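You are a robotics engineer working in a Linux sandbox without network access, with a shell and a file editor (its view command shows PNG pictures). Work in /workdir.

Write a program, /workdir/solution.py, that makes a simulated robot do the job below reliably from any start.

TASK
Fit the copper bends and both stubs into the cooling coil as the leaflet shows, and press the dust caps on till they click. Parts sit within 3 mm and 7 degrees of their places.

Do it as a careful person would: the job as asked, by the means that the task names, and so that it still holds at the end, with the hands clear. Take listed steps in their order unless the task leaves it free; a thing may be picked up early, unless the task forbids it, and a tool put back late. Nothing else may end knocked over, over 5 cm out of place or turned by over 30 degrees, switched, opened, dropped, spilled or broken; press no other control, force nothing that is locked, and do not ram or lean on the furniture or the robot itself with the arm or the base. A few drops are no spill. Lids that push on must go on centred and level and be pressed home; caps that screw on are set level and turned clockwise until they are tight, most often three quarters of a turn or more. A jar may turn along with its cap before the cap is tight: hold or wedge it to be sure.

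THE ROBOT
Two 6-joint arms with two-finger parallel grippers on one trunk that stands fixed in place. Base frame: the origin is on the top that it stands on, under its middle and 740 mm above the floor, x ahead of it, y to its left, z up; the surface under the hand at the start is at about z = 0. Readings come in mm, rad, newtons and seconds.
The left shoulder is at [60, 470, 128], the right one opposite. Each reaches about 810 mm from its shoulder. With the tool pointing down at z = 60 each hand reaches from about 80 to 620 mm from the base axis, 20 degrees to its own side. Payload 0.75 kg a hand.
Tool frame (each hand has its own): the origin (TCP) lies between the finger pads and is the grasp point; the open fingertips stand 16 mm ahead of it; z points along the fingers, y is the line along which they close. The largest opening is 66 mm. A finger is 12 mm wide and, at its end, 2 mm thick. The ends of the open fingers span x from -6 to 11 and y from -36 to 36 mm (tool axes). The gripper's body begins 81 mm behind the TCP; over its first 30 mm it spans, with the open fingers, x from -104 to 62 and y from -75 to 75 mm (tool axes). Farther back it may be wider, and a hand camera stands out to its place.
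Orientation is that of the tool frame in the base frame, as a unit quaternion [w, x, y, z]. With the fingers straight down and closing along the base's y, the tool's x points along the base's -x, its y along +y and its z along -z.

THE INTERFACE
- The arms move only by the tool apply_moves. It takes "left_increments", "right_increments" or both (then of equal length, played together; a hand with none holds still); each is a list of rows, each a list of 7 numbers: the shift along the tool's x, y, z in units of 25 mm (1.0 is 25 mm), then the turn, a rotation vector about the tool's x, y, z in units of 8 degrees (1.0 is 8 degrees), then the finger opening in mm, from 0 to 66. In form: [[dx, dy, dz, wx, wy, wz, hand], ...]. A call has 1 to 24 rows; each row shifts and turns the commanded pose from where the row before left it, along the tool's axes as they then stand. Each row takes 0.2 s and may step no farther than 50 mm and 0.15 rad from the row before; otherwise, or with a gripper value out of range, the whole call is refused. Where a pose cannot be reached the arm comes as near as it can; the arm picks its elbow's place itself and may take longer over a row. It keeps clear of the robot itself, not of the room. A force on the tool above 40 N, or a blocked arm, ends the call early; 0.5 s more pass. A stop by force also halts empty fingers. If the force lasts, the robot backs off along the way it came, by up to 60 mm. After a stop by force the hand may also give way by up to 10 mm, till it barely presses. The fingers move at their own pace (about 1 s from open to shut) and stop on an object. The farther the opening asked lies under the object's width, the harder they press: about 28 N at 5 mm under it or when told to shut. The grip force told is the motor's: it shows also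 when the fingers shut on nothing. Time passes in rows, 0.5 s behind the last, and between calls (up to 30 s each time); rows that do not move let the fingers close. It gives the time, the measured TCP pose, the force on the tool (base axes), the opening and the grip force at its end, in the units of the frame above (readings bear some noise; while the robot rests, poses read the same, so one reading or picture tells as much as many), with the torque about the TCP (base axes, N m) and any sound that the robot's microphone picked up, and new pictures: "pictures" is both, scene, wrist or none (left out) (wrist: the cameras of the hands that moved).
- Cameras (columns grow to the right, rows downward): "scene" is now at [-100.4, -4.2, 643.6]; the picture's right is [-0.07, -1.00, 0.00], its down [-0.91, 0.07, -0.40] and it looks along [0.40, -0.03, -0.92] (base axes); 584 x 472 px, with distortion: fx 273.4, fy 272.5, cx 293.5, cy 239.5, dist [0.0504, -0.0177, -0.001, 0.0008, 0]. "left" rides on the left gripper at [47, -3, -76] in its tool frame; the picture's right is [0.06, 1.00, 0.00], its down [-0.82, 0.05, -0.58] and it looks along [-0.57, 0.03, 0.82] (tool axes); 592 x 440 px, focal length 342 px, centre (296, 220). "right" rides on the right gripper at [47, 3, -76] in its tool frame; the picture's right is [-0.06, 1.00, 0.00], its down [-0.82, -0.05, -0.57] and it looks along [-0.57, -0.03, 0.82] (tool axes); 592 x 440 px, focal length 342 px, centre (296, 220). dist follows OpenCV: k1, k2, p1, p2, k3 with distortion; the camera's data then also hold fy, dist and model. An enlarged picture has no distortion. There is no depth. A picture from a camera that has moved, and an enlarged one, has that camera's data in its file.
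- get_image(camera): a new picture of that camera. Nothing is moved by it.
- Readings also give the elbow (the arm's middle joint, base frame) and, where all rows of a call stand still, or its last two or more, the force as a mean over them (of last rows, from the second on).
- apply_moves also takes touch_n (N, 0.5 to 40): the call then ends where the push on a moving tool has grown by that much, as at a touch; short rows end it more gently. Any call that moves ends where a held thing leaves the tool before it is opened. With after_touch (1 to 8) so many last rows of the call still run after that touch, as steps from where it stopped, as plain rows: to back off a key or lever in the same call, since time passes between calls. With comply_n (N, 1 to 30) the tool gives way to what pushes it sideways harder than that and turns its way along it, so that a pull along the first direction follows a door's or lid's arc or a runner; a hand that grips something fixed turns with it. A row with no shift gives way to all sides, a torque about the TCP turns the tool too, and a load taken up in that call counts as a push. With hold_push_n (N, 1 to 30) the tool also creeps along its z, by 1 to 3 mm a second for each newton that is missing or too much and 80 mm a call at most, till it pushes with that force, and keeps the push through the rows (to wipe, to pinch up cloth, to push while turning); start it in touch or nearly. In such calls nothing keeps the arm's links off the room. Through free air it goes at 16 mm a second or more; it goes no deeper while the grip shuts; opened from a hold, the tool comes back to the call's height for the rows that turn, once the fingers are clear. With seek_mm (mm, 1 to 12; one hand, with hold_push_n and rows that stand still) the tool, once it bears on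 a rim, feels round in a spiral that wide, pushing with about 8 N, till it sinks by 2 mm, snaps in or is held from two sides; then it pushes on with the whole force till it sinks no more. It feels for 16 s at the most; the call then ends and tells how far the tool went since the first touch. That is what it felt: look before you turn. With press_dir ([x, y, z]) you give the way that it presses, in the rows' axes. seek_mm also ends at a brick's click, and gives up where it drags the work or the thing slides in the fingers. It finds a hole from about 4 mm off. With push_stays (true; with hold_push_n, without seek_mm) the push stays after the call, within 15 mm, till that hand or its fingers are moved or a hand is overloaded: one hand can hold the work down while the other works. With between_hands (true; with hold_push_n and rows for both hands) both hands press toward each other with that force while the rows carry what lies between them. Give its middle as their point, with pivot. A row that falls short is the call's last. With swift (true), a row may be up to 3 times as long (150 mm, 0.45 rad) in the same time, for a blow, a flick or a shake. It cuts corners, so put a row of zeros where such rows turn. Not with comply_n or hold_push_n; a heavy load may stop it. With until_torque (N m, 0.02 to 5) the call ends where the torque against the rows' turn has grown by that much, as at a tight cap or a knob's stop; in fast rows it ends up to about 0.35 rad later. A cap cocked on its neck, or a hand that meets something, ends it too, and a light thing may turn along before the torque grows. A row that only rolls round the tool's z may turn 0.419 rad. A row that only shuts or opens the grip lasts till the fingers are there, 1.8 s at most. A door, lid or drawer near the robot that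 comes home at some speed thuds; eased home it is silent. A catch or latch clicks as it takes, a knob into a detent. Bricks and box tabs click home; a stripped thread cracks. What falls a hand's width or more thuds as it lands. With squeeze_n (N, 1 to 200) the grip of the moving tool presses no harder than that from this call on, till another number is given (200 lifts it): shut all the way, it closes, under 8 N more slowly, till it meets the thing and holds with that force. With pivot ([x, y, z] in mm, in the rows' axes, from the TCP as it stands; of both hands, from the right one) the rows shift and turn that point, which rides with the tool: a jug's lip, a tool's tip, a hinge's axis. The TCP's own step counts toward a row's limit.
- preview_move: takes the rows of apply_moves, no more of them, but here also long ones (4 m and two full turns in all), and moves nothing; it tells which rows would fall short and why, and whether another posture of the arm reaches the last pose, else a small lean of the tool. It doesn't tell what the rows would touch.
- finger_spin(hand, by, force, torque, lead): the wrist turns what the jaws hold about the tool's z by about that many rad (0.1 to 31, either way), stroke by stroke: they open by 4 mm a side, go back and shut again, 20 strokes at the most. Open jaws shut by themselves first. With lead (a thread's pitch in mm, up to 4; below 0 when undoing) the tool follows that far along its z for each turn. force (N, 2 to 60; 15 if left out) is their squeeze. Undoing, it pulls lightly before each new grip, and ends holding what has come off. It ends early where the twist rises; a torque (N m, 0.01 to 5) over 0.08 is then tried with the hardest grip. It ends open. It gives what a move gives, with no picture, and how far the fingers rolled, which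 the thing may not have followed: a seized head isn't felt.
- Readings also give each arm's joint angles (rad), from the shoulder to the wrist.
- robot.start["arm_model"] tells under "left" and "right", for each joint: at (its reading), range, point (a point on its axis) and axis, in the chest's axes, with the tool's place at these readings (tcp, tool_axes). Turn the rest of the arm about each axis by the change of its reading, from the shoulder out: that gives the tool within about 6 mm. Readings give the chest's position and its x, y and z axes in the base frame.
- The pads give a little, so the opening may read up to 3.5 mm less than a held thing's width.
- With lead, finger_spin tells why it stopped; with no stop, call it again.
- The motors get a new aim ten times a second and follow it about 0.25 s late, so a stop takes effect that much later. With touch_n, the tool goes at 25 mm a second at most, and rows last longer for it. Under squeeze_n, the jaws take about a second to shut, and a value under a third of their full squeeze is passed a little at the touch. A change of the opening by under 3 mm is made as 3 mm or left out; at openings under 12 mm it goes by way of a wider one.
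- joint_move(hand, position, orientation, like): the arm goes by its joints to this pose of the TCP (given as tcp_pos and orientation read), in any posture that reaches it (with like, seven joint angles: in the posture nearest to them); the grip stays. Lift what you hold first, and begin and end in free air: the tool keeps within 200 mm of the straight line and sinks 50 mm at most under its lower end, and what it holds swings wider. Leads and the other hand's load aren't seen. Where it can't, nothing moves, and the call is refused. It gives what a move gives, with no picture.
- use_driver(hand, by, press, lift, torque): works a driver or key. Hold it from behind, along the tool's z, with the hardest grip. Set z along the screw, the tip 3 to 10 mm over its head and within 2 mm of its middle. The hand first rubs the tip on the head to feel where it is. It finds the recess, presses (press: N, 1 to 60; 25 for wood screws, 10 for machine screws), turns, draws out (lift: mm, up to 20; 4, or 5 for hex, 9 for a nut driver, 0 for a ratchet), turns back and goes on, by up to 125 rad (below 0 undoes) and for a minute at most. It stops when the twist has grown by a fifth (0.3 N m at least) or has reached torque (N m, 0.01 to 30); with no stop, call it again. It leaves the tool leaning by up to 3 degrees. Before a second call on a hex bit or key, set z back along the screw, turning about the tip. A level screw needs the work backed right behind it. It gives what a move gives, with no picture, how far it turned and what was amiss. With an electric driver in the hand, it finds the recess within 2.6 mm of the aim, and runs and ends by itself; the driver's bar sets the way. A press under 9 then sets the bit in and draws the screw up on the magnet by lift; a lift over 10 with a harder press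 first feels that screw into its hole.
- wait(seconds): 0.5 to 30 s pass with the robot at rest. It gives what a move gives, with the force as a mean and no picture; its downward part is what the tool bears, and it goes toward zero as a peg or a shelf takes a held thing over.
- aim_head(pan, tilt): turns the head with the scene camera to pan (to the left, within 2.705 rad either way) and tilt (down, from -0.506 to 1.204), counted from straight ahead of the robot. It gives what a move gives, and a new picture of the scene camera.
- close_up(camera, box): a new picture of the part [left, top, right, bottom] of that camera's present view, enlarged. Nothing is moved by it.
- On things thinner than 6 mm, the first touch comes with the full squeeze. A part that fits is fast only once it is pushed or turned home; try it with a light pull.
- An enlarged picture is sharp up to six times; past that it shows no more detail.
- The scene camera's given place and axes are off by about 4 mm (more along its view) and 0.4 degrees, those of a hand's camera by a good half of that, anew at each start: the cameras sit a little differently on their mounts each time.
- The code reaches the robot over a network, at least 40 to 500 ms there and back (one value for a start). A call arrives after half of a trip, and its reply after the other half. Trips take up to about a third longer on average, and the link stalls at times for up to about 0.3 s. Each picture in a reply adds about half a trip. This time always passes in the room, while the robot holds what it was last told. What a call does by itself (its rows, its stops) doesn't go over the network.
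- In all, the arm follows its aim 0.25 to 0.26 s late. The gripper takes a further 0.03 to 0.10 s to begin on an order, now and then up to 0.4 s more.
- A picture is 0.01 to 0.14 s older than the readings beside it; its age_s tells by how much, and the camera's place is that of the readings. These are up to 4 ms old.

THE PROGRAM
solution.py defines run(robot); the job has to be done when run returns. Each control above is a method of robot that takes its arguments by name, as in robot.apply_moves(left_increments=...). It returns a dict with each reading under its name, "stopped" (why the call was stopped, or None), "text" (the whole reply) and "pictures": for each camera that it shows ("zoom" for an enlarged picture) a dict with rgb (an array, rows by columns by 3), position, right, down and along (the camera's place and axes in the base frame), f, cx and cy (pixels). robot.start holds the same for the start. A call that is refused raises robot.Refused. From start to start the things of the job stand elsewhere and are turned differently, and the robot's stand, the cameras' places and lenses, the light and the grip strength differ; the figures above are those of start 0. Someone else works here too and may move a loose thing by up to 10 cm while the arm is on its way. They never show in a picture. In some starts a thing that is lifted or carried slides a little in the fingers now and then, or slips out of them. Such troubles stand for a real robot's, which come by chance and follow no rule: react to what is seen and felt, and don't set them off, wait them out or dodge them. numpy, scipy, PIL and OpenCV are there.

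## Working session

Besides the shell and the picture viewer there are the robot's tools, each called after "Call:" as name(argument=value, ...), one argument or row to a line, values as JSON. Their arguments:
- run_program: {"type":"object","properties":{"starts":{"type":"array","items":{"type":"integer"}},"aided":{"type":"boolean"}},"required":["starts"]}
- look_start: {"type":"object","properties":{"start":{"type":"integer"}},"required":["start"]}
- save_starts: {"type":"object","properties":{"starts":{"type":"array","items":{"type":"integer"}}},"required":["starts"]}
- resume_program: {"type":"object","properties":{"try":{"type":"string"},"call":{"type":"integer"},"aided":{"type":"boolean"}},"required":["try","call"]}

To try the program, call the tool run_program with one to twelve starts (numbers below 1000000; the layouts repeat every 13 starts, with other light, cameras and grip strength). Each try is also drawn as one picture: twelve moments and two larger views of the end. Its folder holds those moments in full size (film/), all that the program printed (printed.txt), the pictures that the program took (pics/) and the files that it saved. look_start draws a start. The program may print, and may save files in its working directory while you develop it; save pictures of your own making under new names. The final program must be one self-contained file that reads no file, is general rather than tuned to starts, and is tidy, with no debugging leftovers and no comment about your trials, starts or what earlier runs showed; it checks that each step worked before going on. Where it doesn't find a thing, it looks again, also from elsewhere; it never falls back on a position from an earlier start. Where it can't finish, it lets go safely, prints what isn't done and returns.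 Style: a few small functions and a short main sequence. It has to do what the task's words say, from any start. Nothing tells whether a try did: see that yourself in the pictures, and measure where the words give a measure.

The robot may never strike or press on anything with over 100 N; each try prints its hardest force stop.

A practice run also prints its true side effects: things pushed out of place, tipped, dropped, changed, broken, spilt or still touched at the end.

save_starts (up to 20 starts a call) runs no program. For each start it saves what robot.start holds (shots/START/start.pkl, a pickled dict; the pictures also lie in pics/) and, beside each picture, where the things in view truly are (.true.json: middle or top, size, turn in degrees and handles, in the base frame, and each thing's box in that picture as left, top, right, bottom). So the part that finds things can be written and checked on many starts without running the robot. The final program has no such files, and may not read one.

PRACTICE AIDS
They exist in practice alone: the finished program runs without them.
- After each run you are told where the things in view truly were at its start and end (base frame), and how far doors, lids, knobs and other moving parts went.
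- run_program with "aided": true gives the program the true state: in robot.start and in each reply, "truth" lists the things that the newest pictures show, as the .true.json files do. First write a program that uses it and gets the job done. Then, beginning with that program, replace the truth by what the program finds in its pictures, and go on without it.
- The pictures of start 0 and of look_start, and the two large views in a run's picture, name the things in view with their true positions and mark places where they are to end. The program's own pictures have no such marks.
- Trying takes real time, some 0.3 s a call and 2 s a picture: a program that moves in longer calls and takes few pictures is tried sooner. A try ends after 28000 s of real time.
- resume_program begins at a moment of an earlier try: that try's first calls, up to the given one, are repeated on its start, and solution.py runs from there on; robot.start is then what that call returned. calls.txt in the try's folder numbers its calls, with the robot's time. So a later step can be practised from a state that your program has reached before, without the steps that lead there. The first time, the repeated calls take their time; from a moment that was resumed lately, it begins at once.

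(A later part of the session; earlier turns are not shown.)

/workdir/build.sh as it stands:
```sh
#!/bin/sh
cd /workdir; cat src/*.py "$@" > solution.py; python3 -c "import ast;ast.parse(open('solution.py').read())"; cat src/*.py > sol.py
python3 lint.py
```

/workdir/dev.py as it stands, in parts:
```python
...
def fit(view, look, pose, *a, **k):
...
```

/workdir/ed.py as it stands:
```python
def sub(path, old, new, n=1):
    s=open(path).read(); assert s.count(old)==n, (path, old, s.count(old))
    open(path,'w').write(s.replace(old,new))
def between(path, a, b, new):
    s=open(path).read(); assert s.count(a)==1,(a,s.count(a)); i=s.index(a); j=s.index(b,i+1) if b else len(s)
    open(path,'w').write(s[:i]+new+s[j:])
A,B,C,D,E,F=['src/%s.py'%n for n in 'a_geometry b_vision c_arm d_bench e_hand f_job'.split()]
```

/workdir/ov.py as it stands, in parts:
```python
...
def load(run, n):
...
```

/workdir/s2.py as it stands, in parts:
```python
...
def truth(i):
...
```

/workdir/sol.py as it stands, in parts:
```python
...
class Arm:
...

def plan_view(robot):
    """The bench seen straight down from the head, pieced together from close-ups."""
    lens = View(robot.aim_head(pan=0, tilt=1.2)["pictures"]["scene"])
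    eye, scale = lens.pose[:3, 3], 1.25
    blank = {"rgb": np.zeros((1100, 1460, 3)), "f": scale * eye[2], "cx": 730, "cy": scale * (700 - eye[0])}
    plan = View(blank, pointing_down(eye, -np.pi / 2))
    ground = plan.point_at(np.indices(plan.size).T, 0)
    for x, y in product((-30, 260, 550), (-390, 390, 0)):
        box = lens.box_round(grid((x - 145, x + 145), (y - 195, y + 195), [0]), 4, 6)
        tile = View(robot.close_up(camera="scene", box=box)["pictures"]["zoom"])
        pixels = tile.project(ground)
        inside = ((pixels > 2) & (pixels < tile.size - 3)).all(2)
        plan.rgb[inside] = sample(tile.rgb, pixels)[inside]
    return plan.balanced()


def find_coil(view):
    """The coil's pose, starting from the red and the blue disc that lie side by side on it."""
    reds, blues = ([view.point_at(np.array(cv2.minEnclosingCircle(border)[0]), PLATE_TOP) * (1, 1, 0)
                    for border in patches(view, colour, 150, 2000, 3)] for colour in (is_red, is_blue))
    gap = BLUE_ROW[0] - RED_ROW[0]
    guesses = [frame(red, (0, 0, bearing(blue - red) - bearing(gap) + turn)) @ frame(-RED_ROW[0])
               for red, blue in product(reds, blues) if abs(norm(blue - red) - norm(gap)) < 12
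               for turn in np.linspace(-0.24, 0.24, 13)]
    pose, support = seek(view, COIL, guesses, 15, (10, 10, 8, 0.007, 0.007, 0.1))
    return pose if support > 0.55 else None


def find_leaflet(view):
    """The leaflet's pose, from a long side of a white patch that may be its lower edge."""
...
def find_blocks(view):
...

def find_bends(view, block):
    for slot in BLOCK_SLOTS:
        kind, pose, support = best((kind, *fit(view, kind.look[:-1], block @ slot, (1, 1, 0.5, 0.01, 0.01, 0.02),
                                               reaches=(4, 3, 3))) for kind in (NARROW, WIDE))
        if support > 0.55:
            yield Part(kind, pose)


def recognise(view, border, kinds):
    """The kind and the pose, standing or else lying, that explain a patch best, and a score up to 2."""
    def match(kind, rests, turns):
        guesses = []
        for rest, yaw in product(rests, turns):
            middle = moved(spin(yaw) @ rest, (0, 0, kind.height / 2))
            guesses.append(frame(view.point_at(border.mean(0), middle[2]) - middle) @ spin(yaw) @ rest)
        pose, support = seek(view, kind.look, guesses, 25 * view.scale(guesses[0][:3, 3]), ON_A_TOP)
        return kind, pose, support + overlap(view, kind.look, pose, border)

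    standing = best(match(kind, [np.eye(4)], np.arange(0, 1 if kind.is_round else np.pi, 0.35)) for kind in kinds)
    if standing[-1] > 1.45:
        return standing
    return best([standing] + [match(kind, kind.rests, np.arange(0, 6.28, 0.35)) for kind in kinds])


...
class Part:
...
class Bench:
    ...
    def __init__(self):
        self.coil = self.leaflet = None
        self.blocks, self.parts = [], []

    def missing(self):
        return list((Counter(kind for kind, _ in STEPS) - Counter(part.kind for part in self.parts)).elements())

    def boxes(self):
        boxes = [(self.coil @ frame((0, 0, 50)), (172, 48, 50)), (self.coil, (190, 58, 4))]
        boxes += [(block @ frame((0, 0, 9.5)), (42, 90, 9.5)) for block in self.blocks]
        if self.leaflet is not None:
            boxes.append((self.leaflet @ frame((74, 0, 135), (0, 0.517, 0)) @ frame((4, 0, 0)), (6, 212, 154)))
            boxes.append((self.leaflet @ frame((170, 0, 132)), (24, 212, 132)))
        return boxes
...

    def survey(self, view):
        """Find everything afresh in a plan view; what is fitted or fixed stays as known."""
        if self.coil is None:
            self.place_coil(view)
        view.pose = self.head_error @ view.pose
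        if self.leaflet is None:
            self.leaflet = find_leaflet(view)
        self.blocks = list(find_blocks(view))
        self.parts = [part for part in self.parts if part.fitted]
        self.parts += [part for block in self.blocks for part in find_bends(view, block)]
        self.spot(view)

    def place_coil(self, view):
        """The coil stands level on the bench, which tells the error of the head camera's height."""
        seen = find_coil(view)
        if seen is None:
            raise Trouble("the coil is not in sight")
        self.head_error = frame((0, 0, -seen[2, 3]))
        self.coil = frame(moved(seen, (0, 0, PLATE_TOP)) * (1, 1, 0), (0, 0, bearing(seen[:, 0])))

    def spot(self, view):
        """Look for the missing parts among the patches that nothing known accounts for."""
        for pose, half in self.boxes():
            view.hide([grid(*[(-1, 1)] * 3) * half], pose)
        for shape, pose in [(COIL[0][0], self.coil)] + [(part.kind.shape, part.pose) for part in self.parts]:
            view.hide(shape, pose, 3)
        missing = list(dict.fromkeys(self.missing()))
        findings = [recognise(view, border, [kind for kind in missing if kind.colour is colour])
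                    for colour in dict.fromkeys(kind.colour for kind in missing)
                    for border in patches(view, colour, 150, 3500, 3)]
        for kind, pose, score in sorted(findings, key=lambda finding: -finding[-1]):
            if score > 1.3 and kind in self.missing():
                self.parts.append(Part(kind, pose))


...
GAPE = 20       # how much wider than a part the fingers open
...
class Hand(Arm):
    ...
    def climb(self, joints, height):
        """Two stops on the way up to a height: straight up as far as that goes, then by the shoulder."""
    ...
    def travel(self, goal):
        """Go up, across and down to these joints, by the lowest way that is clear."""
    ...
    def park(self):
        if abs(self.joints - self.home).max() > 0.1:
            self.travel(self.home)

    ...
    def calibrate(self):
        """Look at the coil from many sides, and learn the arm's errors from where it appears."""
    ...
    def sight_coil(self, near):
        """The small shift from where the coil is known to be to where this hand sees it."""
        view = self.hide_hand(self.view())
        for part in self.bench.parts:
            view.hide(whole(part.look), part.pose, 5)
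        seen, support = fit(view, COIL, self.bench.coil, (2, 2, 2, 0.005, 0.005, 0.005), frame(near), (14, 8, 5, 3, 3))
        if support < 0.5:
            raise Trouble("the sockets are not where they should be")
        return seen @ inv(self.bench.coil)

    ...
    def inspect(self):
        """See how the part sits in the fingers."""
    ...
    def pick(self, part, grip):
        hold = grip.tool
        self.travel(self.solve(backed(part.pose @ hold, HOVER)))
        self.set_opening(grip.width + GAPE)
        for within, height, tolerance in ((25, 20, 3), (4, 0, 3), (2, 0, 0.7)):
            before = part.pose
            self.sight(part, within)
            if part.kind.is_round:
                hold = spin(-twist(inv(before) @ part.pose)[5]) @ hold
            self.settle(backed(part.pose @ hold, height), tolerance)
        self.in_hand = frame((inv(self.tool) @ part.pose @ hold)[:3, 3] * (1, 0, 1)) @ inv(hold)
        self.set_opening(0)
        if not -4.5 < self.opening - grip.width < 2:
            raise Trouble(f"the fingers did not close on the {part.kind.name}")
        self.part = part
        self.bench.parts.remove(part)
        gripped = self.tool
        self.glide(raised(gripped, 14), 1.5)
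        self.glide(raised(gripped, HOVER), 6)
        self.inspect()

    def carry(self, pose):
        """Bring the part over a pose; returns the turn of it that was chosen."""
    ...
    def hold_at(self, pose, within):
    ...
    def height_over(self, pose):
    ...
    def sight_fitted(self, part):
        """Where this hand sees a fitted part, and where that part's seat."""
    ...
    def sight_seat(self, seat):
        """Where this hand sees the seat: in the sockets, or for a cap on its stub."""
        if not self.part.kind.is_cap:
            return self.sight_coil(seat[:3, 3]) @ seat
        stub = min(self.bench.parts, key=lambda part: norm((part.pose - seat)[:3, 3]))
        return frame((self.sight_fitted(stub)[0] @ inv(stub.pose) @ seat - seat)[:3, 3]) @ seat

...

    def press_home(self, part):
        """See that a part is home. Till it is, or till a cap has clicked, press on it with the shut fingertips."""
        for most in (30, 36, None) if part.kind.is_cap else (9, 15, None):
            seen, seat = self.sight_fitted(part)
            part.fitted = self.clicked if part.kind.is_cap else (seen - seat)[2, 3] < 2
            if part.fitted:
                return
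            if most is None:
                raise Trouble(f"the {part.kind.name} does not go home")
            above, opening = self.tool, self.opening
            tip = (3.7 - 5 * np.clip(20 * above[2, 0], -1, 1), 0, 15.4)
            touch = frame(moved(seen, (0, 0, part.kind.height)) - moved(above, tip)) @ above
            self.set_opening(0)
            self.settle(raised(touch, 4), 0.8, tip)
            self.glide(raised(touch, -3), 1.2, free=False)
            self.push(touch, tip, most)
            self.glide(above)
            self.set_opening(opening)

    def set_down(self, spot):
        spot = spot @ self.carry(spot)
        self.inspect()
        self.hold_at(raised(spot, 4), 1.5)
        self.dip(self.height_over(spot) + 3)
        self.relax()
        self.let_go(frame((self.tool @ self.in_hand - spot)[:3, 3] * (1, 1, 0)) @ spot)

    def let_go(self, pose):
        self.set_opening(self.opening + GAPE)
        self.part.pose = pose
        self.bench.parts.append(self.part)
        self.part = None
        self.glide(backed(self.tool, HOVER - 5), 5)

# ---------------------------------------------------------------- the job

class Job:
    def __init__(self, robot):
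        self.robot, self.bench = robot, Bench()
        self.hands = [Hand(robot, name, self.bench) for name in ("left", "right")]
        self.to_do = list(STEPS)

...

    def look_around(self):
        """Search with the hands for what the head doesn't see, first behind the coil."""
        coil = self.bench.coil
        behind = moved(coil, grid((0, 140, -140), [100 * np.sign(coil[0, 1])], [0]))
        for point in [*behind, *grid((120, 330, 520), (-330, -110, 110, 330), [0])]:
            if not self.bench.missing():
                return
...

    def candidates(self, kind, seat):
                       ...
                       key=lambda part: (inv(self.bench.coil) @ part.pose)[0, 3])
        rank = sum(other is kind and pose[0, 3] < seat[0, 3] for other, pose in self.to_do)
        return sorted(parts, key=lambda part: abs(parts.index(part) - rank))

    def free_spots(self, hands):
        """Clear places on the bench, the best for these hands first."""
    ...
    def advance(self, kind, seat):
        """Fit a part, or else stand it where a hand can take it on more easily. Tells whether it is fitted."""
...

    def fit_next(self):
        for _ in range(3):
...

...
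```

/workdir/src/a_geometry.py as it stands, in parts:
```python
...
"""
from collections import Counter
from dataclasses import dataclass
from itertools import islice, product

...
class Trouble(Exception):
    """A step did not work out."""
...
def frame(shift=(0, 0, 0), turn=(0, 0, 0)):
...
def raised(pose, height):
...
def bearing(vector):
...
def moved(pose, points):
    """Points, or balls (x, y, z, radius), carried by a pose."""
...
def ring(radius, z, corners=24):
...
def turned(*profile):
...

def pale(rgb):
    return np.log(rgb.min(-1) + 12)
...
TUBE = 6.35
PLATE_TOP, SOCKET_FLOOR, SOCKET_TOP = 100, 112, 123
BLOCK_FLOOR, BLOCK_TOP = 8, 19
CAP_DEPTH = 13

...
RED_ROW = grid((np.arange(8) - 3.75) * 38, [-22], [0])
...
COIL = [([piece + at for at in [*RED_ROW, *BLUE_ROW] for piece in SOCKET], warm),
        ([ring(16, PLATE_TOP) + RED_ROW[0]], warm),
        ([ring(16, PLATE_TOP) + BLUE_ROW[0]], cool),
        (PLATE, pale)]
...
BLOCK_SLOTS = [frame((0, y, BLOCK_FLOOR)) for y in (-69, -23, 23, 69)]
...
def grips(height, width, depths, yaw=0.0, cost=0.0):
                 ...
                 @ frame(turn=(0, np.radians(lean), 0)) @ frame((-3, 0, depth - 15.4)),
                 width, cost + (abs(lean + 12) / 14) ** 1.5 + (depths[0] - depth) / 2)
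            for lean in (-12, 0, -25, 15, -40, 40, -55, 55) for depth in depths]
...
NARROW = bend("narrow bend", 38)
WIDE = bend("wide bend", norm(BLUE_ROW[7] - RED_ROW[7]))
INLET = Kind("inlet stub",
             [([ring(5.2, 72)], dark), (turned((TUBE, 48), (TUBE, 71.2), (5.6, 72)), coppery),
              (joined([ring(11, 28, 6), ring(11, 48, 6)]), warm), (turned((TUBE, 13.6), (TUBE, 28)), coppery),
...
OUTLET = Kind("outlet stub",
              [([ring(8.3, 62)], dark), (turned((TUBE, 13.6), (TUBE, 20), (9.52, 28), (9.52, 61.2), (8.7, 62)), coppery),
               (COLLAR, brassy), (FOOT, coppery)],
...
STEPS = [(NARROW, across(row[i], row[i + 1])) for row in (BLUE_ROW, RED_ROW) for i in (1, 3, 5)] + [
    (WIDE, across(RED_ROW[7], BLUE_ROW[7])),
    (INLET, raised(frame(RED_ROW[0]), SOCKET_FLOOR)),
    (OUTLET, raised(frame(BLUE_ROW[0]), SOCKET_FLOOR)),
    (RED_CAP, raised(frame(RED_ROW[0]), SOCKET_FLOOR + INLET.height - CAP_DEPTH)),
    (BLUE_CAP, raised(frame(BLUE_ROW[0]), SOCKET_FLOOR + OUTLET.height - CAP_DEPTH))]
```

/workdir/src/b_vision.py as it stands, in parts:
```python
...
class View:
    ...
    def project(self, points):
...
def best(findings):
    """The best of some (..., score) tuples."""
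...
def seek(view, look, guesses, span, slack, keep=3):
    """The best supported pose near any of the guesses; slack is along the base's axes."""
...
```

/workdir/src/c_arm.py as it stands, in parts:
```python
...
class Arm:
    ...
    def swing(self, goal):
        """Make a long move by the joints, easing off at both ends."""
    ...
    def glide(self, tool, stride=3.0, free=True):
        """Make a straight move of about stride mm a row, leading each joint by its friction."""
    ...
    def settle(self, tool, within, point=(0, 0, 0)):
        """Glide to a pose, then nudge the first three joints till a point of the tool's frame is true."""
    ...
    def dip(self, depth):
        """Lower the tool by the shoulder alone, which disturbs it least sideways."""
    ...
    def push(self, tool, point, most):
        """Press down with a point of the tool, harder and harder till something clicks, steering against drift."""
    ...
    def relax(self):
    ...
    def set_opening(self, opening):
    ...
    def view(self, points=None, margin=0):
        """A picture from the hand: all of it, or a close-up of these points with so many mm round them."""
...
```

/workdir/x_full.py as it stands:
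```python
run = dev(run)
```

Call:
run_program(
  starts=[2,6,0],
  aided=true,
)

```text
start 2: the program crashed; ended at 609 s after 323 calls; force stops 0; side effects: rbc blue cap is still touched; picture: runs/015_start2/film.png
truly, at the start (base frame, mm): narrow coil bend middle [226.0, 371.0, 35.0], turned -92.0 degrees; narrow coil bend middle [272.0, 369.0, 35.0], turned -92.0 degrees; narrow coil bend middle [318.0, 367.0, 35.0], turned -92.0 degrees; narrow coil bend middle [363.0, 365.0, 35.0], turned -92.0 degrees; narrow coil bend middle [104.0, -197.0, 35.0], turned -98.0 degrees; narrow coil bend middle [149.0, -203.0, 35.0], turned -98.0 degrees; wide coil bend middle [195.0, -209.0, 37.0], turned -98.0 degrees; inlet stub middle [337.0, 85.0, 36.0], turned 13.0 degrees; wide outlet stub middle [354.0, -124.0, 31.0], turned -25.0 degrees; red dust cap middle [389.0, -74.0, 9.0], turned 125.0 degrees; blue dust cap middle [157.0, -321.0, 9.0], turned 35.0 degrees; finned cooling coil middle [223.0, 74.0, 62.0], turned -90.0 degrees; leaflet middle [550.0, 201.0, 133.0], turned -91.0 degrees; drilled kitting block middle [172.0, -206.0, 10.0], turned -8.0 degrees; drilled kitting block middle [295.0, 368.0, 10.0], turned -2.0 degrees
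truly, at the end (base frame, mm): narrow coil bend middle [245.0, 140.0, 139.0], turned -90.0 degrees; narrow coil bend middle [272.0, 369.0, 35.0], turned -92.0 degrees; narrow coil bend middle [317.0, 367.0, 35.0], turned -92.0 degrees; narrow coil bend middle [363.0, 365.0, 35.0], turned -92.0 degrees; narrow coil bend middle [104.0, -197.0, 35.0], turned -98.0 degrees; narrow coil bend middle [149.0, -203.0, 35.0], turned -98.0 degrees; wide coil bend middle [195.0, -209.0, 37.0], turned -98.0 degrees; inlet stub middle [201.0, 216.0, 148.0], turned 106.0 degrees; wide outlet stub middle [245.0, 198.0, 143.0], turned 18.0 degrees; red dust cap middle [201.0, 216.0, 181.0], turned 165.0 degrees; blue dust cap middle [247.0, 192.0, 219.0], turned -145.0 degrees; finned cooling coil middle [223.0, 74.0, 62.0], turned -90.0 degrees; drilled kitting block middle [295.0, 368.0, 10.0], turned -2.0 degrees; leaflet middle [550.0, 201.0, 133.0], turned -91.0 degrees; drilled kitting block middle [172.0, -206.0, 10.0], turned -8.0 degrees
Traceback (most recent call last):
  File "solution.py", line 1340, in run
    try: main(_Proxy(robot))
         ~~~~^^^^^^^^^^^^^^^
  File "solution.py", line 1352, in _main
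    job.fit_next()
    ~~~~~~~~~~~~^^
  File "solution.py", line 1237, in fit_next
    if self.advance(*self.to_do[0]):
       ~~~~~~~~~~~~^^^^^^^^^^^^^^^^
  File "solution.py", line 1229, in advance
    hand.insert(self.bench.coil @ seat)
    ~~~~~~~~~~~^^^^^^^^^^^^^^^^^^^^^^^^
  File "solution.py", line 1110, in insert
    target = frame(self.tool[:3, 0] * (offset, offset, 0)) @ self.sight_seat(seat)
                                                             ~~~~~~~~~~~~~~~^^^^^^
  File "solution.py", line 1302, in f
    try: r = o(s, *a, **k)
             ~^^^^^^^^^^^^
  File "solution.py", line 1088, in sight_seat
    return frame((self.sight_fitted(stub)[0] @ inv(stub.pose) @ seat - seat)[:3, 3]) @ seat
                  ~~~~~~~~~~~~~~~~~^^^^^^
  File "solution.py", line 1302, in f
    try: r = o(s, *a, **k)
             ~^^^^^^^^^^^^
  File "solution.py", line 1080, in sight_fitted
    raise Trouble(f"the {part.kind.name} is not in its place")
<run_path>.Trouble: the red cap is not in its place

start 6: the program crashed; ended at 220 s after 122 calls; force stops 0; side effects: rbc inlet is still touched; picture: runs/015_start6/film.png
truly, at the start (base frame, mm): narrow coil bend middle [192.0, 291.0, 35.0], turned -52.0 degrees; narrow coil bend middle [229.0, 319.0, 35.0], turned -52.0 degrees; narrow coil bend middle [265.0, 348.0, 35.0], turned -52.0 degrees; narrow coil bend middle [301.0, 376.0, 35.0], turned -52.0 degrees; narrow coil bend middle [129.0, -247.0, 35.0], turned -85.0 degrees; narrow coil bend middle [174.0, -243.0, 35.0], turned -85.0 degrees; wide coil bend middle [220.0, -239.0, 37.0], turned -85.0 degrees; inlet stub middle [370.0, -236.0, 36.0], turned 95.0 degrees; wide outlet stub middle [427.0, -43.0, 31.0], turned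 93.0 degrees; red dust cap middle [512.0, -133.0, 9.0], turned 9.0 degrees; blue dust cap middle [548.0, -224.0, 9.0], turned -9.0 degrees; finned cooling coil middle [273.0, 24.0, 62.0], turned -90.0 degrees; drilled kitting block middle [197.0, -241.0, 10.0], turned 5.0 degrees; drilled kitting block middle [247.0, 334.0, 10.0], turned 38.0 degrees; leaflet middle [657.0, 135.0, 133.0], turned -88.0 degrees
truly, at the end (base frame, mm): narrow coil bend middle [192.0, 291.0, 35.0], turned -52.0 degrees; narrow coil bend middle [228.0, 319.0, 35.0], turned -52.0 degrees; narrow coil bend middle [264.0, 348.0, 35.0], turned -52.0 degrees; narrow coil bend middle [295.0, 90.0, 139.0], turned -90.0 degrees; narrow coil bend middle [129.0, -247.0, 35.0], turned -85.0 degrees; narrow coil bend middle [174.0, -243.0, 35.0], turned -85.0 degrees; wide coil bend middle [220.0, -239.0, 37.0], turned -85.0 degrees; inlet stub middle [249.0, 170.0, 187.0], turned 107.0 degrees; wide outlet stub middle [427.0, -43.0, 31.0], turned 93.0 degrees; blue dust cap middle [548.0, -224.0, 9.0], turned -9.0 degrees; finned cooling coil middle [273.0, 24.0, 62.0], turned -90.0 degrees; drilled kitting block middle [246.0, 334.0, 10.0], turned 38.0 degrees; leaflet middle [657.0, 135.0, 133.0], turned -88.0 degrees
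Traceback (most recent call last):
  File "solution.py", line 1340, in run
    try: main(_Proxy(robot))
         ~~~~^^^^^^^^^^^^^^^
  File "solution.py", line 1352, in _main
    job.fit_next()
    ~~~~~~~~~~~~^^
  File "solution.py", line 1237, in fit_next
    if self.advance(*self.to_do[0]):
       ~~~~~~~~~~~~^^^^^^^^^^^^^^^^
  File "solution.py", line 1229, in advance
    hand.insert(self.bench.coil @ seat)
    ~~~~~~~~~~~^^^^^^^^^^^^^^^^^^^^^^^^
  File "solution.py", line 1110, in insert
    target = frame(self.tool[:3, 0] * (offset, offset, 0)) @ self.sight_seat(seat)
                                                             ~~~~~~~~~~~~~~~^^^^^^
  File "solution.py", line 1302, in f
    try: r = o(s, *a, **k)
             ~^^^^^^^^^^^^
  File "solution.py", line 1086, in sight_seat
    return self.sight_coil(seat[:3, 3]) @ seat
           ~~~~~~~~~~~~~~~^^^^^^^^^^^^^
  File "solution.py", line 1302, in f
    try: r = o(s, *a, **k)
             ~^^^^^^^^^^^^
  File "solution.py", line 958, in sight_coil
    raise Trouble("the sockets are not where they should be")
<run_path>.Trouble: the sockets are not where they should be

start 0: the program ran to its end; ended at 620 s after 356 calls; force stops 0; side effects: none; picture: runs/015_start0/film.png
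truly, at the start (base frame, mm): narrow coil bend middle [80.0, 271.0, 35.0], turned -97.0 degrees; narrow coil bend middle [126.0, 265.0, 35.0], turned -97.0 degrees; narrow coil bend middle [172.0, 259.0, 35.0], turned -97.0 degrees; narrow coil bend middle [217.0, 253.0, 35.0], turned -97.0 degrees; narrow coil bend middle [54.0, -310.0, 35.0], turned -84.0 degrees; narrow coil bend middle [99.0, -305.0, 35.0], turned -84.0 degrees; wide coil bend middle [145.0, -301.0, 37.0], turned -84.0 degrees; inlet stub middle [252.0, -256.0, 36.0], turned 29.0 degrees; wide outlet stub middle [219.0, 56.0, 31.0], turned -86.0 degrees; red dust cap middle [211.0, -410.0, 9.0], turned 40.0 degrees; blue dust cap middle [240.0, -138.0, 9.0], turned 88.0 degrees; leaflet middle [440.0, -1.0, 133.0], turned -98.0 degrees; finned cooling coil middle [123.0, -26.0, 62.0], turned -90.0 degrees; drilled kitting block middle [122.0, -303.0, 10.0], turned 6.0 degrees; drilled kitting block middle [149.0, 262.0, 10.0], turned -7.0 degrees
truly, at the end (base frame, mm): narrow coil bend middle [145.0, 40.0, 139.0], turned -90.0 degrees; narrow coil bend middle [126.0, 265.0, 35.0], turned -97.0 degrees; narrow coil bend middle [172.0, 260.0, 35.0], turned -97.0 degrees; narrow coil bend middle [217.0, 254.0, 35.0], turned -97.0 degrees; narrow coil bend middle [54.0, -310.0, 35.0], turned -84.0 degrees; narrow coil bend middle [99.0, -305.0, 35.0], turned -84.0 degrees; wide coil bend middle [145.0, -301.0, 37.0], turned -84.0 degrees; inlet stub middle [101.0, 117.0, 148.0], turned 77.0 degrees; wide outlet stub middle [145.0, 98.0, 143.0], turned -120.0 degrees; red dust cap middle [101.0, 117.0, 181.0], turned 93.0 degrees; blue dust cap middle [145.0, 98.0, 171.0], turned 28.0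 degrees; drilled kitting block middle [122.0, -303.0, 10.0], turned 6.0 degrees; drilled kitting block middle [149.0, 263.0, 10.0], turned -7.0 degrees
```

```bash
cd /workdir
cat > lg.sh <<'E'
#!/bin/sh
# lg.sh run_prefix from to [pattern]
awk -v a=$2 -v b=$3 '{match($0,/\[[0-9]+\]/); n=substr($0,RSTART+1,RLENGTH-2)+0; if(n>=a&&n<=b)print}' runs/$1/log.txt | grep -E "${4:-.}" | sed -E 's/ +/ /g; s/\[ /[/g; s/ \]/]/g' | cut -c1-170
E
chmod +x lg.sh; ./lg.sh 015_start0 60 999 "low|push|TEXT|sight_fitted|PICK|====" ; ./lg.sh 015_start6 100 122
```

```text
[62] PICK left narrow bend [75. 280. 8.] up 1.0 cost 0.0 width 12.7 cpu 28
 [97] low [0.81 -0.08 3.36 0.11 -0.99 0.07] F [-0.5, 2.5, 0.5] 11.3
 [98] low [-0.93 0.09 -0.43 -0.05 0.33 0.13] F [1.8, -7.8, 4.7] 11.3
 [99] low [-0.94 0.08 -0.43 -0.07 0.33 0.08] F [-0.6, 0.1, 1.5] 11.3
[99] lower True
 [103] sight_fitted narrow bend 0.93 [-0.1 0.17 -0.55 0.33 -0.72 -0.04] ['narrow coil bend', [145.0, 40.0, 139.0], -90.0, 0, [112.0, 165.0]]
[103] press_home ===== narrow bend ['narrow coil bend', [145.0, 40.0, 139.0], -90.0, 0, [112.0, 165.0]]
[105] PICK right inlet stub [245. -246. 0.] up 1.0 cost 0.9 width 12.7 cpu 31
 [128] low [-0.39 0.21 10.45 -0.22 0.08 -0.25] F [-0.4, -9.0, -1.8] 11.3
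 [129] low [0.71 0.23 8.56 0.08 -0.24 -0.06] F [0.8, 11.0, 3.0] 11.3
 [130] low [0.22 0.02 2.86 -0.09 -0.21 0.18] F [0.4, -4.6, -3.7] 11.3
 [131] low [1.03 1.01 1.1 0.26 -0.54 0.12] F [0.5, 9.9, 6.6] 11.3
 [132] low [0.84 0.83 1.1 0.23 -0.5 0.12] F [1.0, -0.4, 1.8] 11.3
 [133] low [1.3 0.53 1.3 0.05 -0.71 0.18] F [0.7, 4.0, -0.2] 11.3
[133] lower True
 [137] sight_fitted inlet stub 0.86 [-0.07 -0.5 0.69 0.3 0.03 2.12] ['inlet stub', [101.0, 116.0, 148.0], 77.0, 0, [112.0, 184.0]]
[137] press_home ===== inlet stub ['inlet stub', [101.0, 116.0, 148.0], 77.0, 0, [112.0, 184.0]]
[137] PICK right outlet stub [214. 65. -0.] up 1.0 cost 0.9 width 19.05 cpu 35
 [175] low [-1.4 1.29 11.05 -0.12 0.19 0.57] F [-2.6, -6.9, -0.2] 17.5
 [176] low [-0.31 -0.43 6.42 0.08 0.05 0.11] F [3.5, 14.0, 2.6] 17.5
 [177] low [0.44 -0.34 0.31 0.16 -0.13 -0.08] F [0.7, 4.7, 2.9] 17.5
 [178] low [0.44 -0.45 0.21 0.13 -0.12 -0.07] F [0.5, 2.1, -2.8] 17.5
[178] lower True
 [182] sight_fitted outlet stub 0.88 [0.03 0.09 -0.7 -0.02 0.31 1.1] ['wide outlet stub', [145.0, 97.0, 143.0], -120.0, 0, [112.0, 174.0]]
[182] press_home ===== outlet stub ['wide outlet stub', [145.0, 97.0, 143.0], -120.0, 0, [112.0, 174.0]]
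[182] PICK right red cap [205. -399. -0.] up 1.0 cost 0.8 width 18.0 cpu 53
[213] PICK left red cap [258. -61. 0.] up 1.0 cost 0.0 width 18.0 cpu 57
 [232] sight_fitted inlet stub 0.96 [0.3 -0.27 0.35 0.12 0.28 1.46] ['inlet stub', [101.0, 116.0, 148.0], 77.0, 0, [112.0, 184.0]]
 [236] sight_fitted inlet stub 0.93 [0.38 -0.24 0.76 -0.12 0.31 1.77] ['inlet stub', [101.0, 116.0, 148.0], 77.0, 0, [112.0, 184.0]]
 [239] low [-0.48 -0. 12.31 0.55 -0.36 0.21] F [-0.6, 4.5, -1.5] 17.5
 [240] low [0.08 1.87 9.88 -0.26 0.35 -0.44] F [0.1, -7.4, 2.3] 17.5
 [241] low [0.49 1.74 6.18 -0.18 0.23 -0.25] F [-1.1, -0.5, 2.8] 17.5
 [242] low [1.19 1.9 2.59 -0.12 0.24 -0.04] F [-0.2, 0.0, 2.8] 17.5
 [243] low [0.13 0.79 1.88 -0.42 0.49 -0.05] F [-0.9, 1.6, 2.7] 17.5
 [244] low [0.63 1.93 2.18 -0.24 0.36 -0.09] F [0.0, -5.1, -1.0] 17.5
[244] lower True
 [248] sight_fitted red cap 0.91 [0.35 -0.32 1.31 -0.03 0.22 -0.02] ['red dust cap', [101.0, 117.0, 182.0], 92.0, 0, [173.0, 190.0]]
 [254] push [-0.31 1. 0.04] F [-0.1, -2.1, 9.2]
 [255] push [-0.03 1.54 -0.14] F [-0.3, 1.2, 12.9]
 [256] push [0.23 1.11 -0.05] F [0.8, -0.8, 17.6]
 [257] TEXT heard: snap
 [257] push [-0.43 -0.11 -0.92] F [-0.5, -3.5, 22.8]
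 [257] push None True
 [261] sight_fitted red cap 0.91 [0.38 -0.44 0.25 -0.11 0.33 -0.01] ['red dust cap', [101.0, 117.0, 181.0], 93.0, 0, [172.0, 189.0]]
[261] press_home ===== red cap ['red dust cap', [101.0, 117.0, 181.0], 93.0, 0, [172.0, 189.0]]
[262] PICK right blue cap [234. -129. -0.] up 1.0 cost 1.6 width 24.2 cpu 83
 [284] sight_fitted red cap 0.98 [-0.2 -1.11 2.56 0.54 -0.14 -0.02] ['red dust cap', [101.0, 117.0, 181.0], 93.0, 0, [172.0, 189.0]]
 [288] sight_fitted red cap 0.98 [0.2 -0.32 1.32 -0.19 0.17 0.14] ['red dust cap', [101.0, 117.0, 181.0], 93.0, 0, [172.0, 189.0]]
 [298] low [-0.58 2.47 10.92 -0.13 0.44 -0.23] F [-1.5, -8.2, 0.8] 23.8
 [299] low [-0.42 1.27 10.92 0.8 0.2 -0.04] F [0.6, 11.1, 6.3] 23.8
 [300] low [-0.42 1.59 11.02 0.92 0.18 -0.03] F [0.7, -0.4, 0.4] 23.8
[300] lower False
 [304] sight_fitted red cap 0.98 [-0.28 -1.18 2.47 0.77 -0.1 0.08] ['red dust cap', [101.0, 117.0, 181.0], 93.0, 0, [172.0, 189.0]]
 [308] sight_fitted red cap 0.97 [0.2 -0.31 1.4 -0.28 0.23 0.14] ['red dust cap', [101.0, 117.0, 181.0], 93.0, 0, [172.0, 189.0]]
 [315] low [0.05 1.22 11.4 -0.2 0.16 -0.22] F [-0.7, -3.7, 1.7] 23.8
 [316] low [0.13 1.33 10.88 0.79 -0.1 0.05] F [1.1, 9.2, 6.1] 23.8
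 [317] low [-0.52 0.25 11.06 0.51 0.05 0.02] F [-0.7, -8.3, -3.5] 23.8
[317] lower False
 [321] sight_fitted red cap 0.97 [0.12 -0.75 1.54 0.23 0.12 0.13] ['red dust cap', [101.0, 117.0, 181.0], 93.0, 0, [172.0, 189.0]]
 [325] sight_fitted red cap 0.98 [0.15 -0.36 1.41 -0.17 0.14 0.13] ['red dust cap', [101.0, 117.0, 181.0], 93.0, 0, [172.0, 189.0]]
 [335] low [-0.34 -0.98 10.36 -0.39 0.14 0.22] F [0.4, -0.6, 2.8] 23.8
 [336] low [-1.36 -0.93 1.66 -0.23 0.09 0.2] F [1.9, 13.4, 2.9] 23.8
 [337] low [-1.17 -0.47 1.4 0.43 0.08 0.14] F [0.4, 9.7, 4.5] 23.8
 [338] low [-2.14 -0.86 1.69 0.28 0.28 0.13] F [0.0, -2.0, 0.2] 23.8
[338] lower True
 [342] sight_fitted blue cap 0.98 [-0.43 -0.4 3.17 0.38 -0.36 0.04] ['blue dust cap', [145.0, 98.0, 172.0], 28.0, 0, [163.0, 180.0]]
 [347] push [0.07 -1.49 -0.74] F [0.5, -4.5, 7.9]
 [348] push [0.16 -0.66 -0.86] F [-1.1, -5.7, 11.6]
 [349] push [-0.94 0.46 -1.16] F [-0.5, 3.4, 18.5]
 [350] TEXT heard: snap
 [350] push [-0.52 0.2 -2.05] F [-0.5, 4.6, 22.6]
 [350] push None True
 [354] sight_fitted blue cap 0.99 [0.02 -0.45 1.83 0.49 -0.16 0.04] ['blue dust cap', [145.0, 98.0, 171.0], 28.0, 0, [162.0, 179.0]]
[354] press_home ===== blue cap ['blue dust cap', [145.0, 98.0, 171.0], 28.0, 0, [162.0, 179.0]]
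 [101] sight_coil 0.87 [0.01 -0.15 -0.14] [-0.1 -0.11 0.11]
 [102] sight_fitted narrow bend 0.96 [0.06 -0.01 -0.42 0.55 -0.54 -0.09] ['narrow coil bend', [295.0, 90.0, 139.0], -90.0, 0, [112.0, 165.0]]
[102] press_home ===== narrow bend ['narrow coil bend', [295.0, 90.0, 139.0], -90.0, 0, [112.0, 165.0]]
[103] travel left 1 calls, to [299. 496. 302.] miss [7.9 -0.65 3.57] q [-0.13 -0.39 1.72 -0. 1.81 -0.13]
[103] PICK right inlet stub [371. -242. 0.] up 1.0 cost 2.8 width 12.7 cpu 35
 [105] travel right 2 calls, to [355. -280. 112.] miss [-1.77 -5.48 3.06] q [0.34 -0.16 2.35 0.86 0.65 -1.53]
 [106] set_opening 32.7 -> 32.9
 [107] sight inlet stub 0.89 at [374.74 -239.51 1.37] moved [3.97 2. 1.3] [0.11 0.12 -2.82]
 [109] settle 2 calls, miss [-0.41 -0.53 0.77] [0.32 0.04 -0.33]
 [110] sight inlet stub 0.90 at [374.64 -240.54 1.59] moved [-0.11 -1.03 0.22] [0.1 0. 0.19]
 [111] settle 1 calls, miss [-1.5 -1.93 -1.26] [0.45 0.34 -0.2]
 [112] sight inlet stub 0.88 at [374.5 -241.75 2.38] moved [-0.14 -1.21 0.79] [0.01 -0.1 -0.08]
 [113] settle 1 calls, miss [-0.71 0.38 0.21] [-0.26 0.31 -0.49]
 [114] set_opening 0 -> 11.1
 [117] inspect 0.90 change [1.48 -0.09 0.01 -0.26 -1.27 -0.2] opening 11.3
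[120] travel right 3 calls, to [250. 163. 220.] miss [-1.33 2.73 -1.98] q [1.28 0.76 0.59 0.02 1.12 -0.14]
[121] inspect 0.89 change [0.31 0.03 -0.57 -0.13 -0.35 -0.16] opening 11.3
 [122] sight_coil RAISED Trouble('the sockets are not where they should be')
[122] sight_seat RAISED Trouble('the sockets are not where they should be')
[122] Traceback (most recent call last):
```

```bash
cd /workdir && cat > u5.py <<'E'
from s2 import *
import ov
class R:
    def __init__(s,T): s.T=T
    def aim_head(s,**k): s.i=0; return {'pictures':{'scene':s.T[0]}}
    def close_up(s,**k): s.i+=1; return {'pictures':{'zoom':s.T[[0,1,3,2,4,6,5,7,9,8][s.i]]}}
ims=[]
for i in (7,2,11,0):
    v=plan_view(R(pickle.load(open(f'runs/008_start{i}/tiles.pkl','rb'))))
    for t in truth(i):
        if 'stub' in t['name']:
            x,y=v.project(np.array(t['centre'])).astype(int); ims.append(cv2.resize(v.rgb[y-55:y+55,x-55:x+55].clip(0,255).astype(np.uint8)[...,::-1],(220,220),interpolation=cv2.INTER_CUBIC))
a=np.vstack([np.hstack(ims[0::2]),np.hstack(ims[1::2])])
cv2.imwrite('tmp/m.png',np.hstack([a,cv2.imread('runs/015_start6/v0122.jpg')]))
E
python3 u5.py
```

```text
(no output)
```

View /workdir/tmp/m.png

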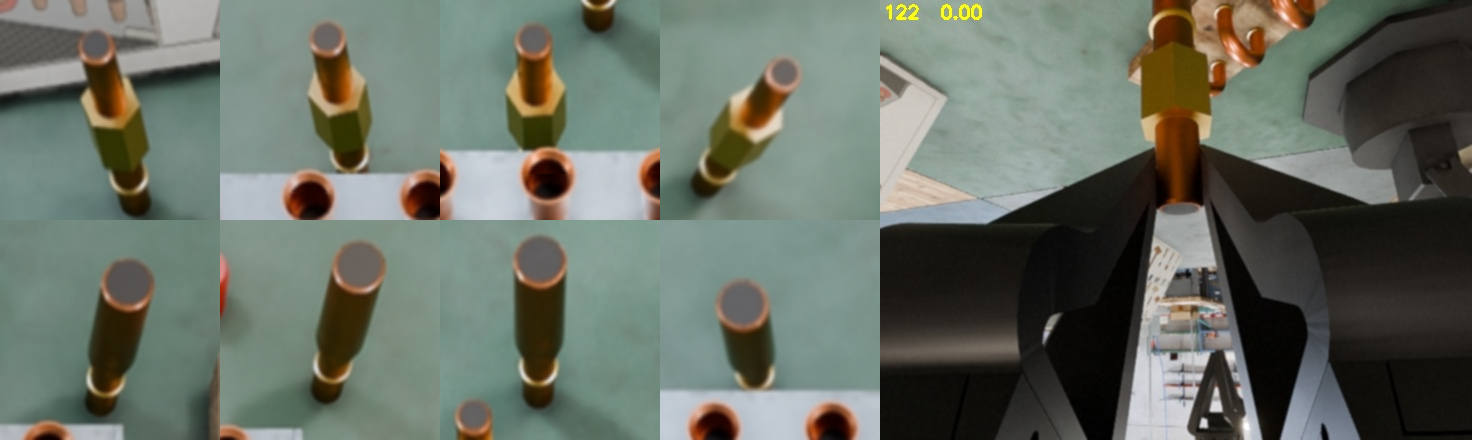

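```bash
cd /workdir && python3 - <<'E'
from ed import *
sub(A,'CAP_DEPTH = 13','CAP_DEPTH = 12')
sub(A,'''def pale(rgb):''','''def slaty(rgb):
    return np.log(rgb[..., 2] + 12) - 1.5 * np.log(rgb[..., 0] + 12)


def pale(rgb):''')
sub(A,'[ring(5.2, 72)], dark','[ring(5.2, 72)], slaty')
sub(A,'''[([ring(8.3, 62)], dark), (turned((TUBE, 13.6), (TUBE, 20), (9.52, 28), (9.52, 61.2), (8.7, 62)), coppery),''','''[([ring(8.3, 62)], slaty),
               (turned((TUBE, 13.6), (TUBE, 20), (9.52, 28), (9.52, 61.2), (8.7, 62)), coppery),''')
sub(A,'(abs(lean + 12) / 14) ** 1.5','((lean + 12) / 14) ** 2')
sub(A,'from collections import Counter\n','from collections import Counter\nfrom contextlib import suppress\n')
sub(D,'def plan_view(robot):','def plan_view(robot, pan=0.0):')
sub(D,'pan=0, tilt','pan=pan, tilt')
sub(D,'''def find_coil(view):
    """The coil's pose, starting from the red and the blue disc that lie side by side on it."""''','''def find_coil(view, hints):
    """The coil's pose, starting from hints and from the red and the blue disc that lie side by side on it."""''')
sub(D,'seek(view, COIL, guesses, 15, (10, 10, 8, 0.007, 0.007, 0.1))\n    return pose if support > 0.55','seek(view, COIL, guesses + hints, 15, (10, 10, 8, 0.007, 0.007, 0.1))\n    return pose if support > 0.5')
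between(D,'    def survey(','    def spot(','''    def survey(self, view):
        """Find everything afresh in a plan view. What is fitted stays with the coil."""
        self.place_coil(view)
        view.pose = raised(view.pose, -self.height_error)
        self.leaflet = find_leaflet(view)
        self.blocks = list(find_blocks(view))
        self.parts = [part for part in self.parts if part.fitted]
        self.parts += [part for block in self.blocks for slot in BLOCK_SLOTS
                       for part in find_standing(view, block @ slot, (NARROW, WIDE))]
        for kind, seat in self.open_steps()[:1]:
            if kind in self.missing():
                self.parts += find_standing(view, seat, [kind])
        self.spot(view)

    def place_coil(self, view):
        """The coil stands level on the bench, which tells the error of the head camera's height."""
        seen = find_coil(view, [] if self.coil is None else [raised(self.coil, self.height_error)])
        if seen is None:
            raise Trouble("the coil is not in sight")
        coil = frame(moved(seen, (0, 0, PLATE_TOP)) * (1, 1, 0), (0, 0, bearing(seen[:, 0])))
        if self.coil is None:
            self.coil, self.height_error = coil, seen[2, 3]
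        elif abs(moved(coil, RED_ROW) - moved(self.coil, RED_ROW)).max() > 2.5:
            for part in self.parts:
                part.pose = coil @ inv(self.coil) @ part.pose
            self.coil = coil

''')
between(D,'def find_bends(','def recognise(','''def find_standing(view, slot, kinds):
    """The part that stands in a slot, in a list, or an empty one."""
    kind, pose, support = best((kind, *fit(view, Part(kind, slot).look, slot, (1, 1, 0.5, 0.01, 0.01, 0.02),
                                           reaches=(4, 3, 3))) for kind in kinds)
    return [Part(kind, pose)] if support > 0.65 else []


''')
sub(D,'''        self.blocks, self.parts = [], []

''','''        self.blocks, self.parts = [], []
        self.height_error = 0.0

    def open_steps(self):
        """The steps still to do, with their seats in the base frame."""
        return [(kind, self.coil @ seat) for kind, seat in STEPS[self.steps_done():]]

    def steps_done(self):
        return sum(part.fitted for part in self.parts)

''')
sub(E,'''        if support < 0.5:
            raise Trouble("the sockets are not where they should be")
        return seen @ inv(self.bench.coil)''','''        if support < 0.5 and view.project(near)[1] > 0:
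            raise Trouble("the sockets are not where they should be")
        return seen @ inv(self.bench.coil) if support > 0.5 else np.eye(4)''')
sub(E,'''        if support < 0.5:
            raise Trouble(f"the {part.kind.name} is not where it was")''','''        if support < 0.65:
            raise Trouble(f"the {part.kind.name} is not where it was")''')
sub(E,'((25, 20, 3), (4, 0, 3), (2, 0, 0.7))','((14, 20, 3), (4, 0, 3), (2, 0, 0.7))')
sub(E,'norm((part.pose - seat)[:3, 3]))','norm((part.pose - seat)[:2, 3]))')
between(E,'    def press_home(','    def let_go(','''    def press_home(self, part):
        """See that a part is in its place. Till it is, and till a cap has clicked, press on it."""
        for most in (30, 36, 0) if part.kind.is_cap else (9, 15, 0):
            top, place = (moved(pose, (0, 0, part.kind.height)) for pose in self.sight_fitted(part))
            if norm(top - place) < 2.5 and (self.clicked or not part.kind.is_cap or not most):
                part.fitted = True
                return
            if most:
                self.press(top, place, most)
                part.fitted = part.kind.is_cap and self.clicked
        raise Trouble(f"the {part.kind.name} does not go home")

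    def press(self, top, place, most):
        """Set the shut fingertips on a part's top, and press it to its place."""
        above, opening = self.tool, self.opening
        tip = (3.7 - 5 * np.clip(20 * above[2, 0], -1, 1), 0, 15.4)
        touching, home = (frame(point - moved(above, tip)) @ above for point in (top, place))
        self.set_opening(0)
        self.settle(raised(touching, 4), 0.8, tip)
        self.glide(raised(touching, -3), 1.2, free=False)
        self.push(home, tip, most)
        self.glide(above)
        self.set_opening(opening)

    def set_down(self, spot):
        spot = spot @ self.carry(spot)
        with suppress(Trouble):
            self.inspect()
        if self.part is None:
            raise Trouble("the part has slipped out of the fingers")
        self.hold_at(raised(spot, 4), 1.5)
        self.dip(self.height_over(spot) + 3)
        self.relax()
        self.let_go(frame((self.tool @ self.in_hand - spot)[:3, 3] * (1, 1, 0)) @ spot)

''')
between(F,'        self.to_do = list(STEPS)','    def look_around','''        self.is_calibrated = False

    def use(self, hand):
        """Only one hand is over the bench at a time."""
        for other in self.hands:
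            if other is not hand:
                other.park()
        return hand

    def clear_hands(self):
        """Stand whatever is held on the bench, and park both hands."""
        for hand in self.hands:
            for spot in self.free_spots([hand]) if hand.part else []:
                with suppress(Trouble):
                    if hand.part:
                        hand.set_down(spot)
            if hand.asked_opening == 0 and not hand.part:
                hand.set_opening(hand.opening + GAPE)
            hand.park()

    def take_stock(self, pan):
        """Find everything. The arms' calibration counts once the coil has stood still through it."""
        self.clear_hands()
        self.bench.survey(plan_view(self.robot, pan))
        if not self.is_calibrated:
            coil = self.bench.coil
            for hand in self.hands:
                self.use(hand).calibrate()
            self.clear_hands()
            self.bench.survey(plan_view(self.robot, pan))
            if self.bench.coil is not coil:
                raise Trouble("the coil has been moved")
            self.is_calibrated = True
        self.look_around()

''')
sub(F,'''        rank = sum(other is kind and pose[0, 3] < seat[0, 3] for other, pose in self.to_do)''','''        rank = sum(other is kind and (inv(seat) @ pose)[0, 3] < -1 for other, pose in self.bench.open_steps())''')
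sub(F,'self.bench.coil @ seat','seat',2)
between(F,'    def fit_next',None,'''    def fit_all(self):
        for kind, seat in self.bench.open_steps():
            if not any(self.advance(kind, seat) for _ in range(4)):
                raise Trouble(f"the {kind.name} can't be brought to its place")


def run(robot):
    job, setbacks = Job(robot), Counter()
    while job.bench.steps_done() < len(STEPS) and setbacks[job.bench.steps_done()] < 7:
        try:
            job.take_stock(pan=0.0 if job.bench.coil is not None else 0.4 * np.sin(2 * setbacks[0]))
            job.fit_all()
        except (Trouble, robot.Refused) as trouble:
            print(f"Looking again, because {trouble}.")
            setbacks[job.bench.steps_done()] += 1
    with suppress(Trouble, robot.Refused):
        job.clear_hands()
    left = [kind.name for kind, _ in STEPS[job.bench.steps_done():]]
    print("Not fitted: " + ", ".join(left) if left else "All parts are fitted.")
''')
sub(E,'''        if abs(self.joints - self.home).max() > 0.1:
            self.travel(self.home)''','''        if self.bench.coil is None:
            self.swing(self.climb(self.joints, 300)[1])
            self.swing(self.home)
        elif abs(self.joints - self.home).max() > 0.1:
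            self.travel(self.home)''')
E
./build.sh dev.py x_full.py;  python3 s3.py 2>&1 | grep -o 'rec [a-z]* stub[^r]*\|missing.*err' | sed 's/\[[-0-9. ]*\] 1.0//' | tr '\n' ' '
```

```text
long lines [683, 782, 783, 809, 1096]
rec outlet stub  1.53    rec inlet stub  1.79    missing [] err rec outlet stub  1.77    rec inlet stub  1.84    missing ['red cap'] err rec inlet stub  1.53    rec outlet stub  1.88    missing [] err rec inlet stub  1.71    rec outlet stub  1.84    missing [] err rec outlet stub  1.81    rec inlet stub  1.83    missing ['blue cap'] err rec inlet stub  1.76    rec outlet stub  1.65    missing [] err rec inlet stub  1.8    rec outlet stub  1.84    missing [] err rec outlet stub  1.82    rec outlet stub  1.68    missing ['inlet stub'] err rec outlet stub  1.59    rec inlet stub  1.82    missing [] err rec inlet stub  1.63    rec outlet stub  1.77    missing [] err rec inlet stub  1.67    rec outlet stub  1.84    missing [] err rec inlet stub  1.58    rec outlet stub  1.61    missing ['red cap'] err 
```

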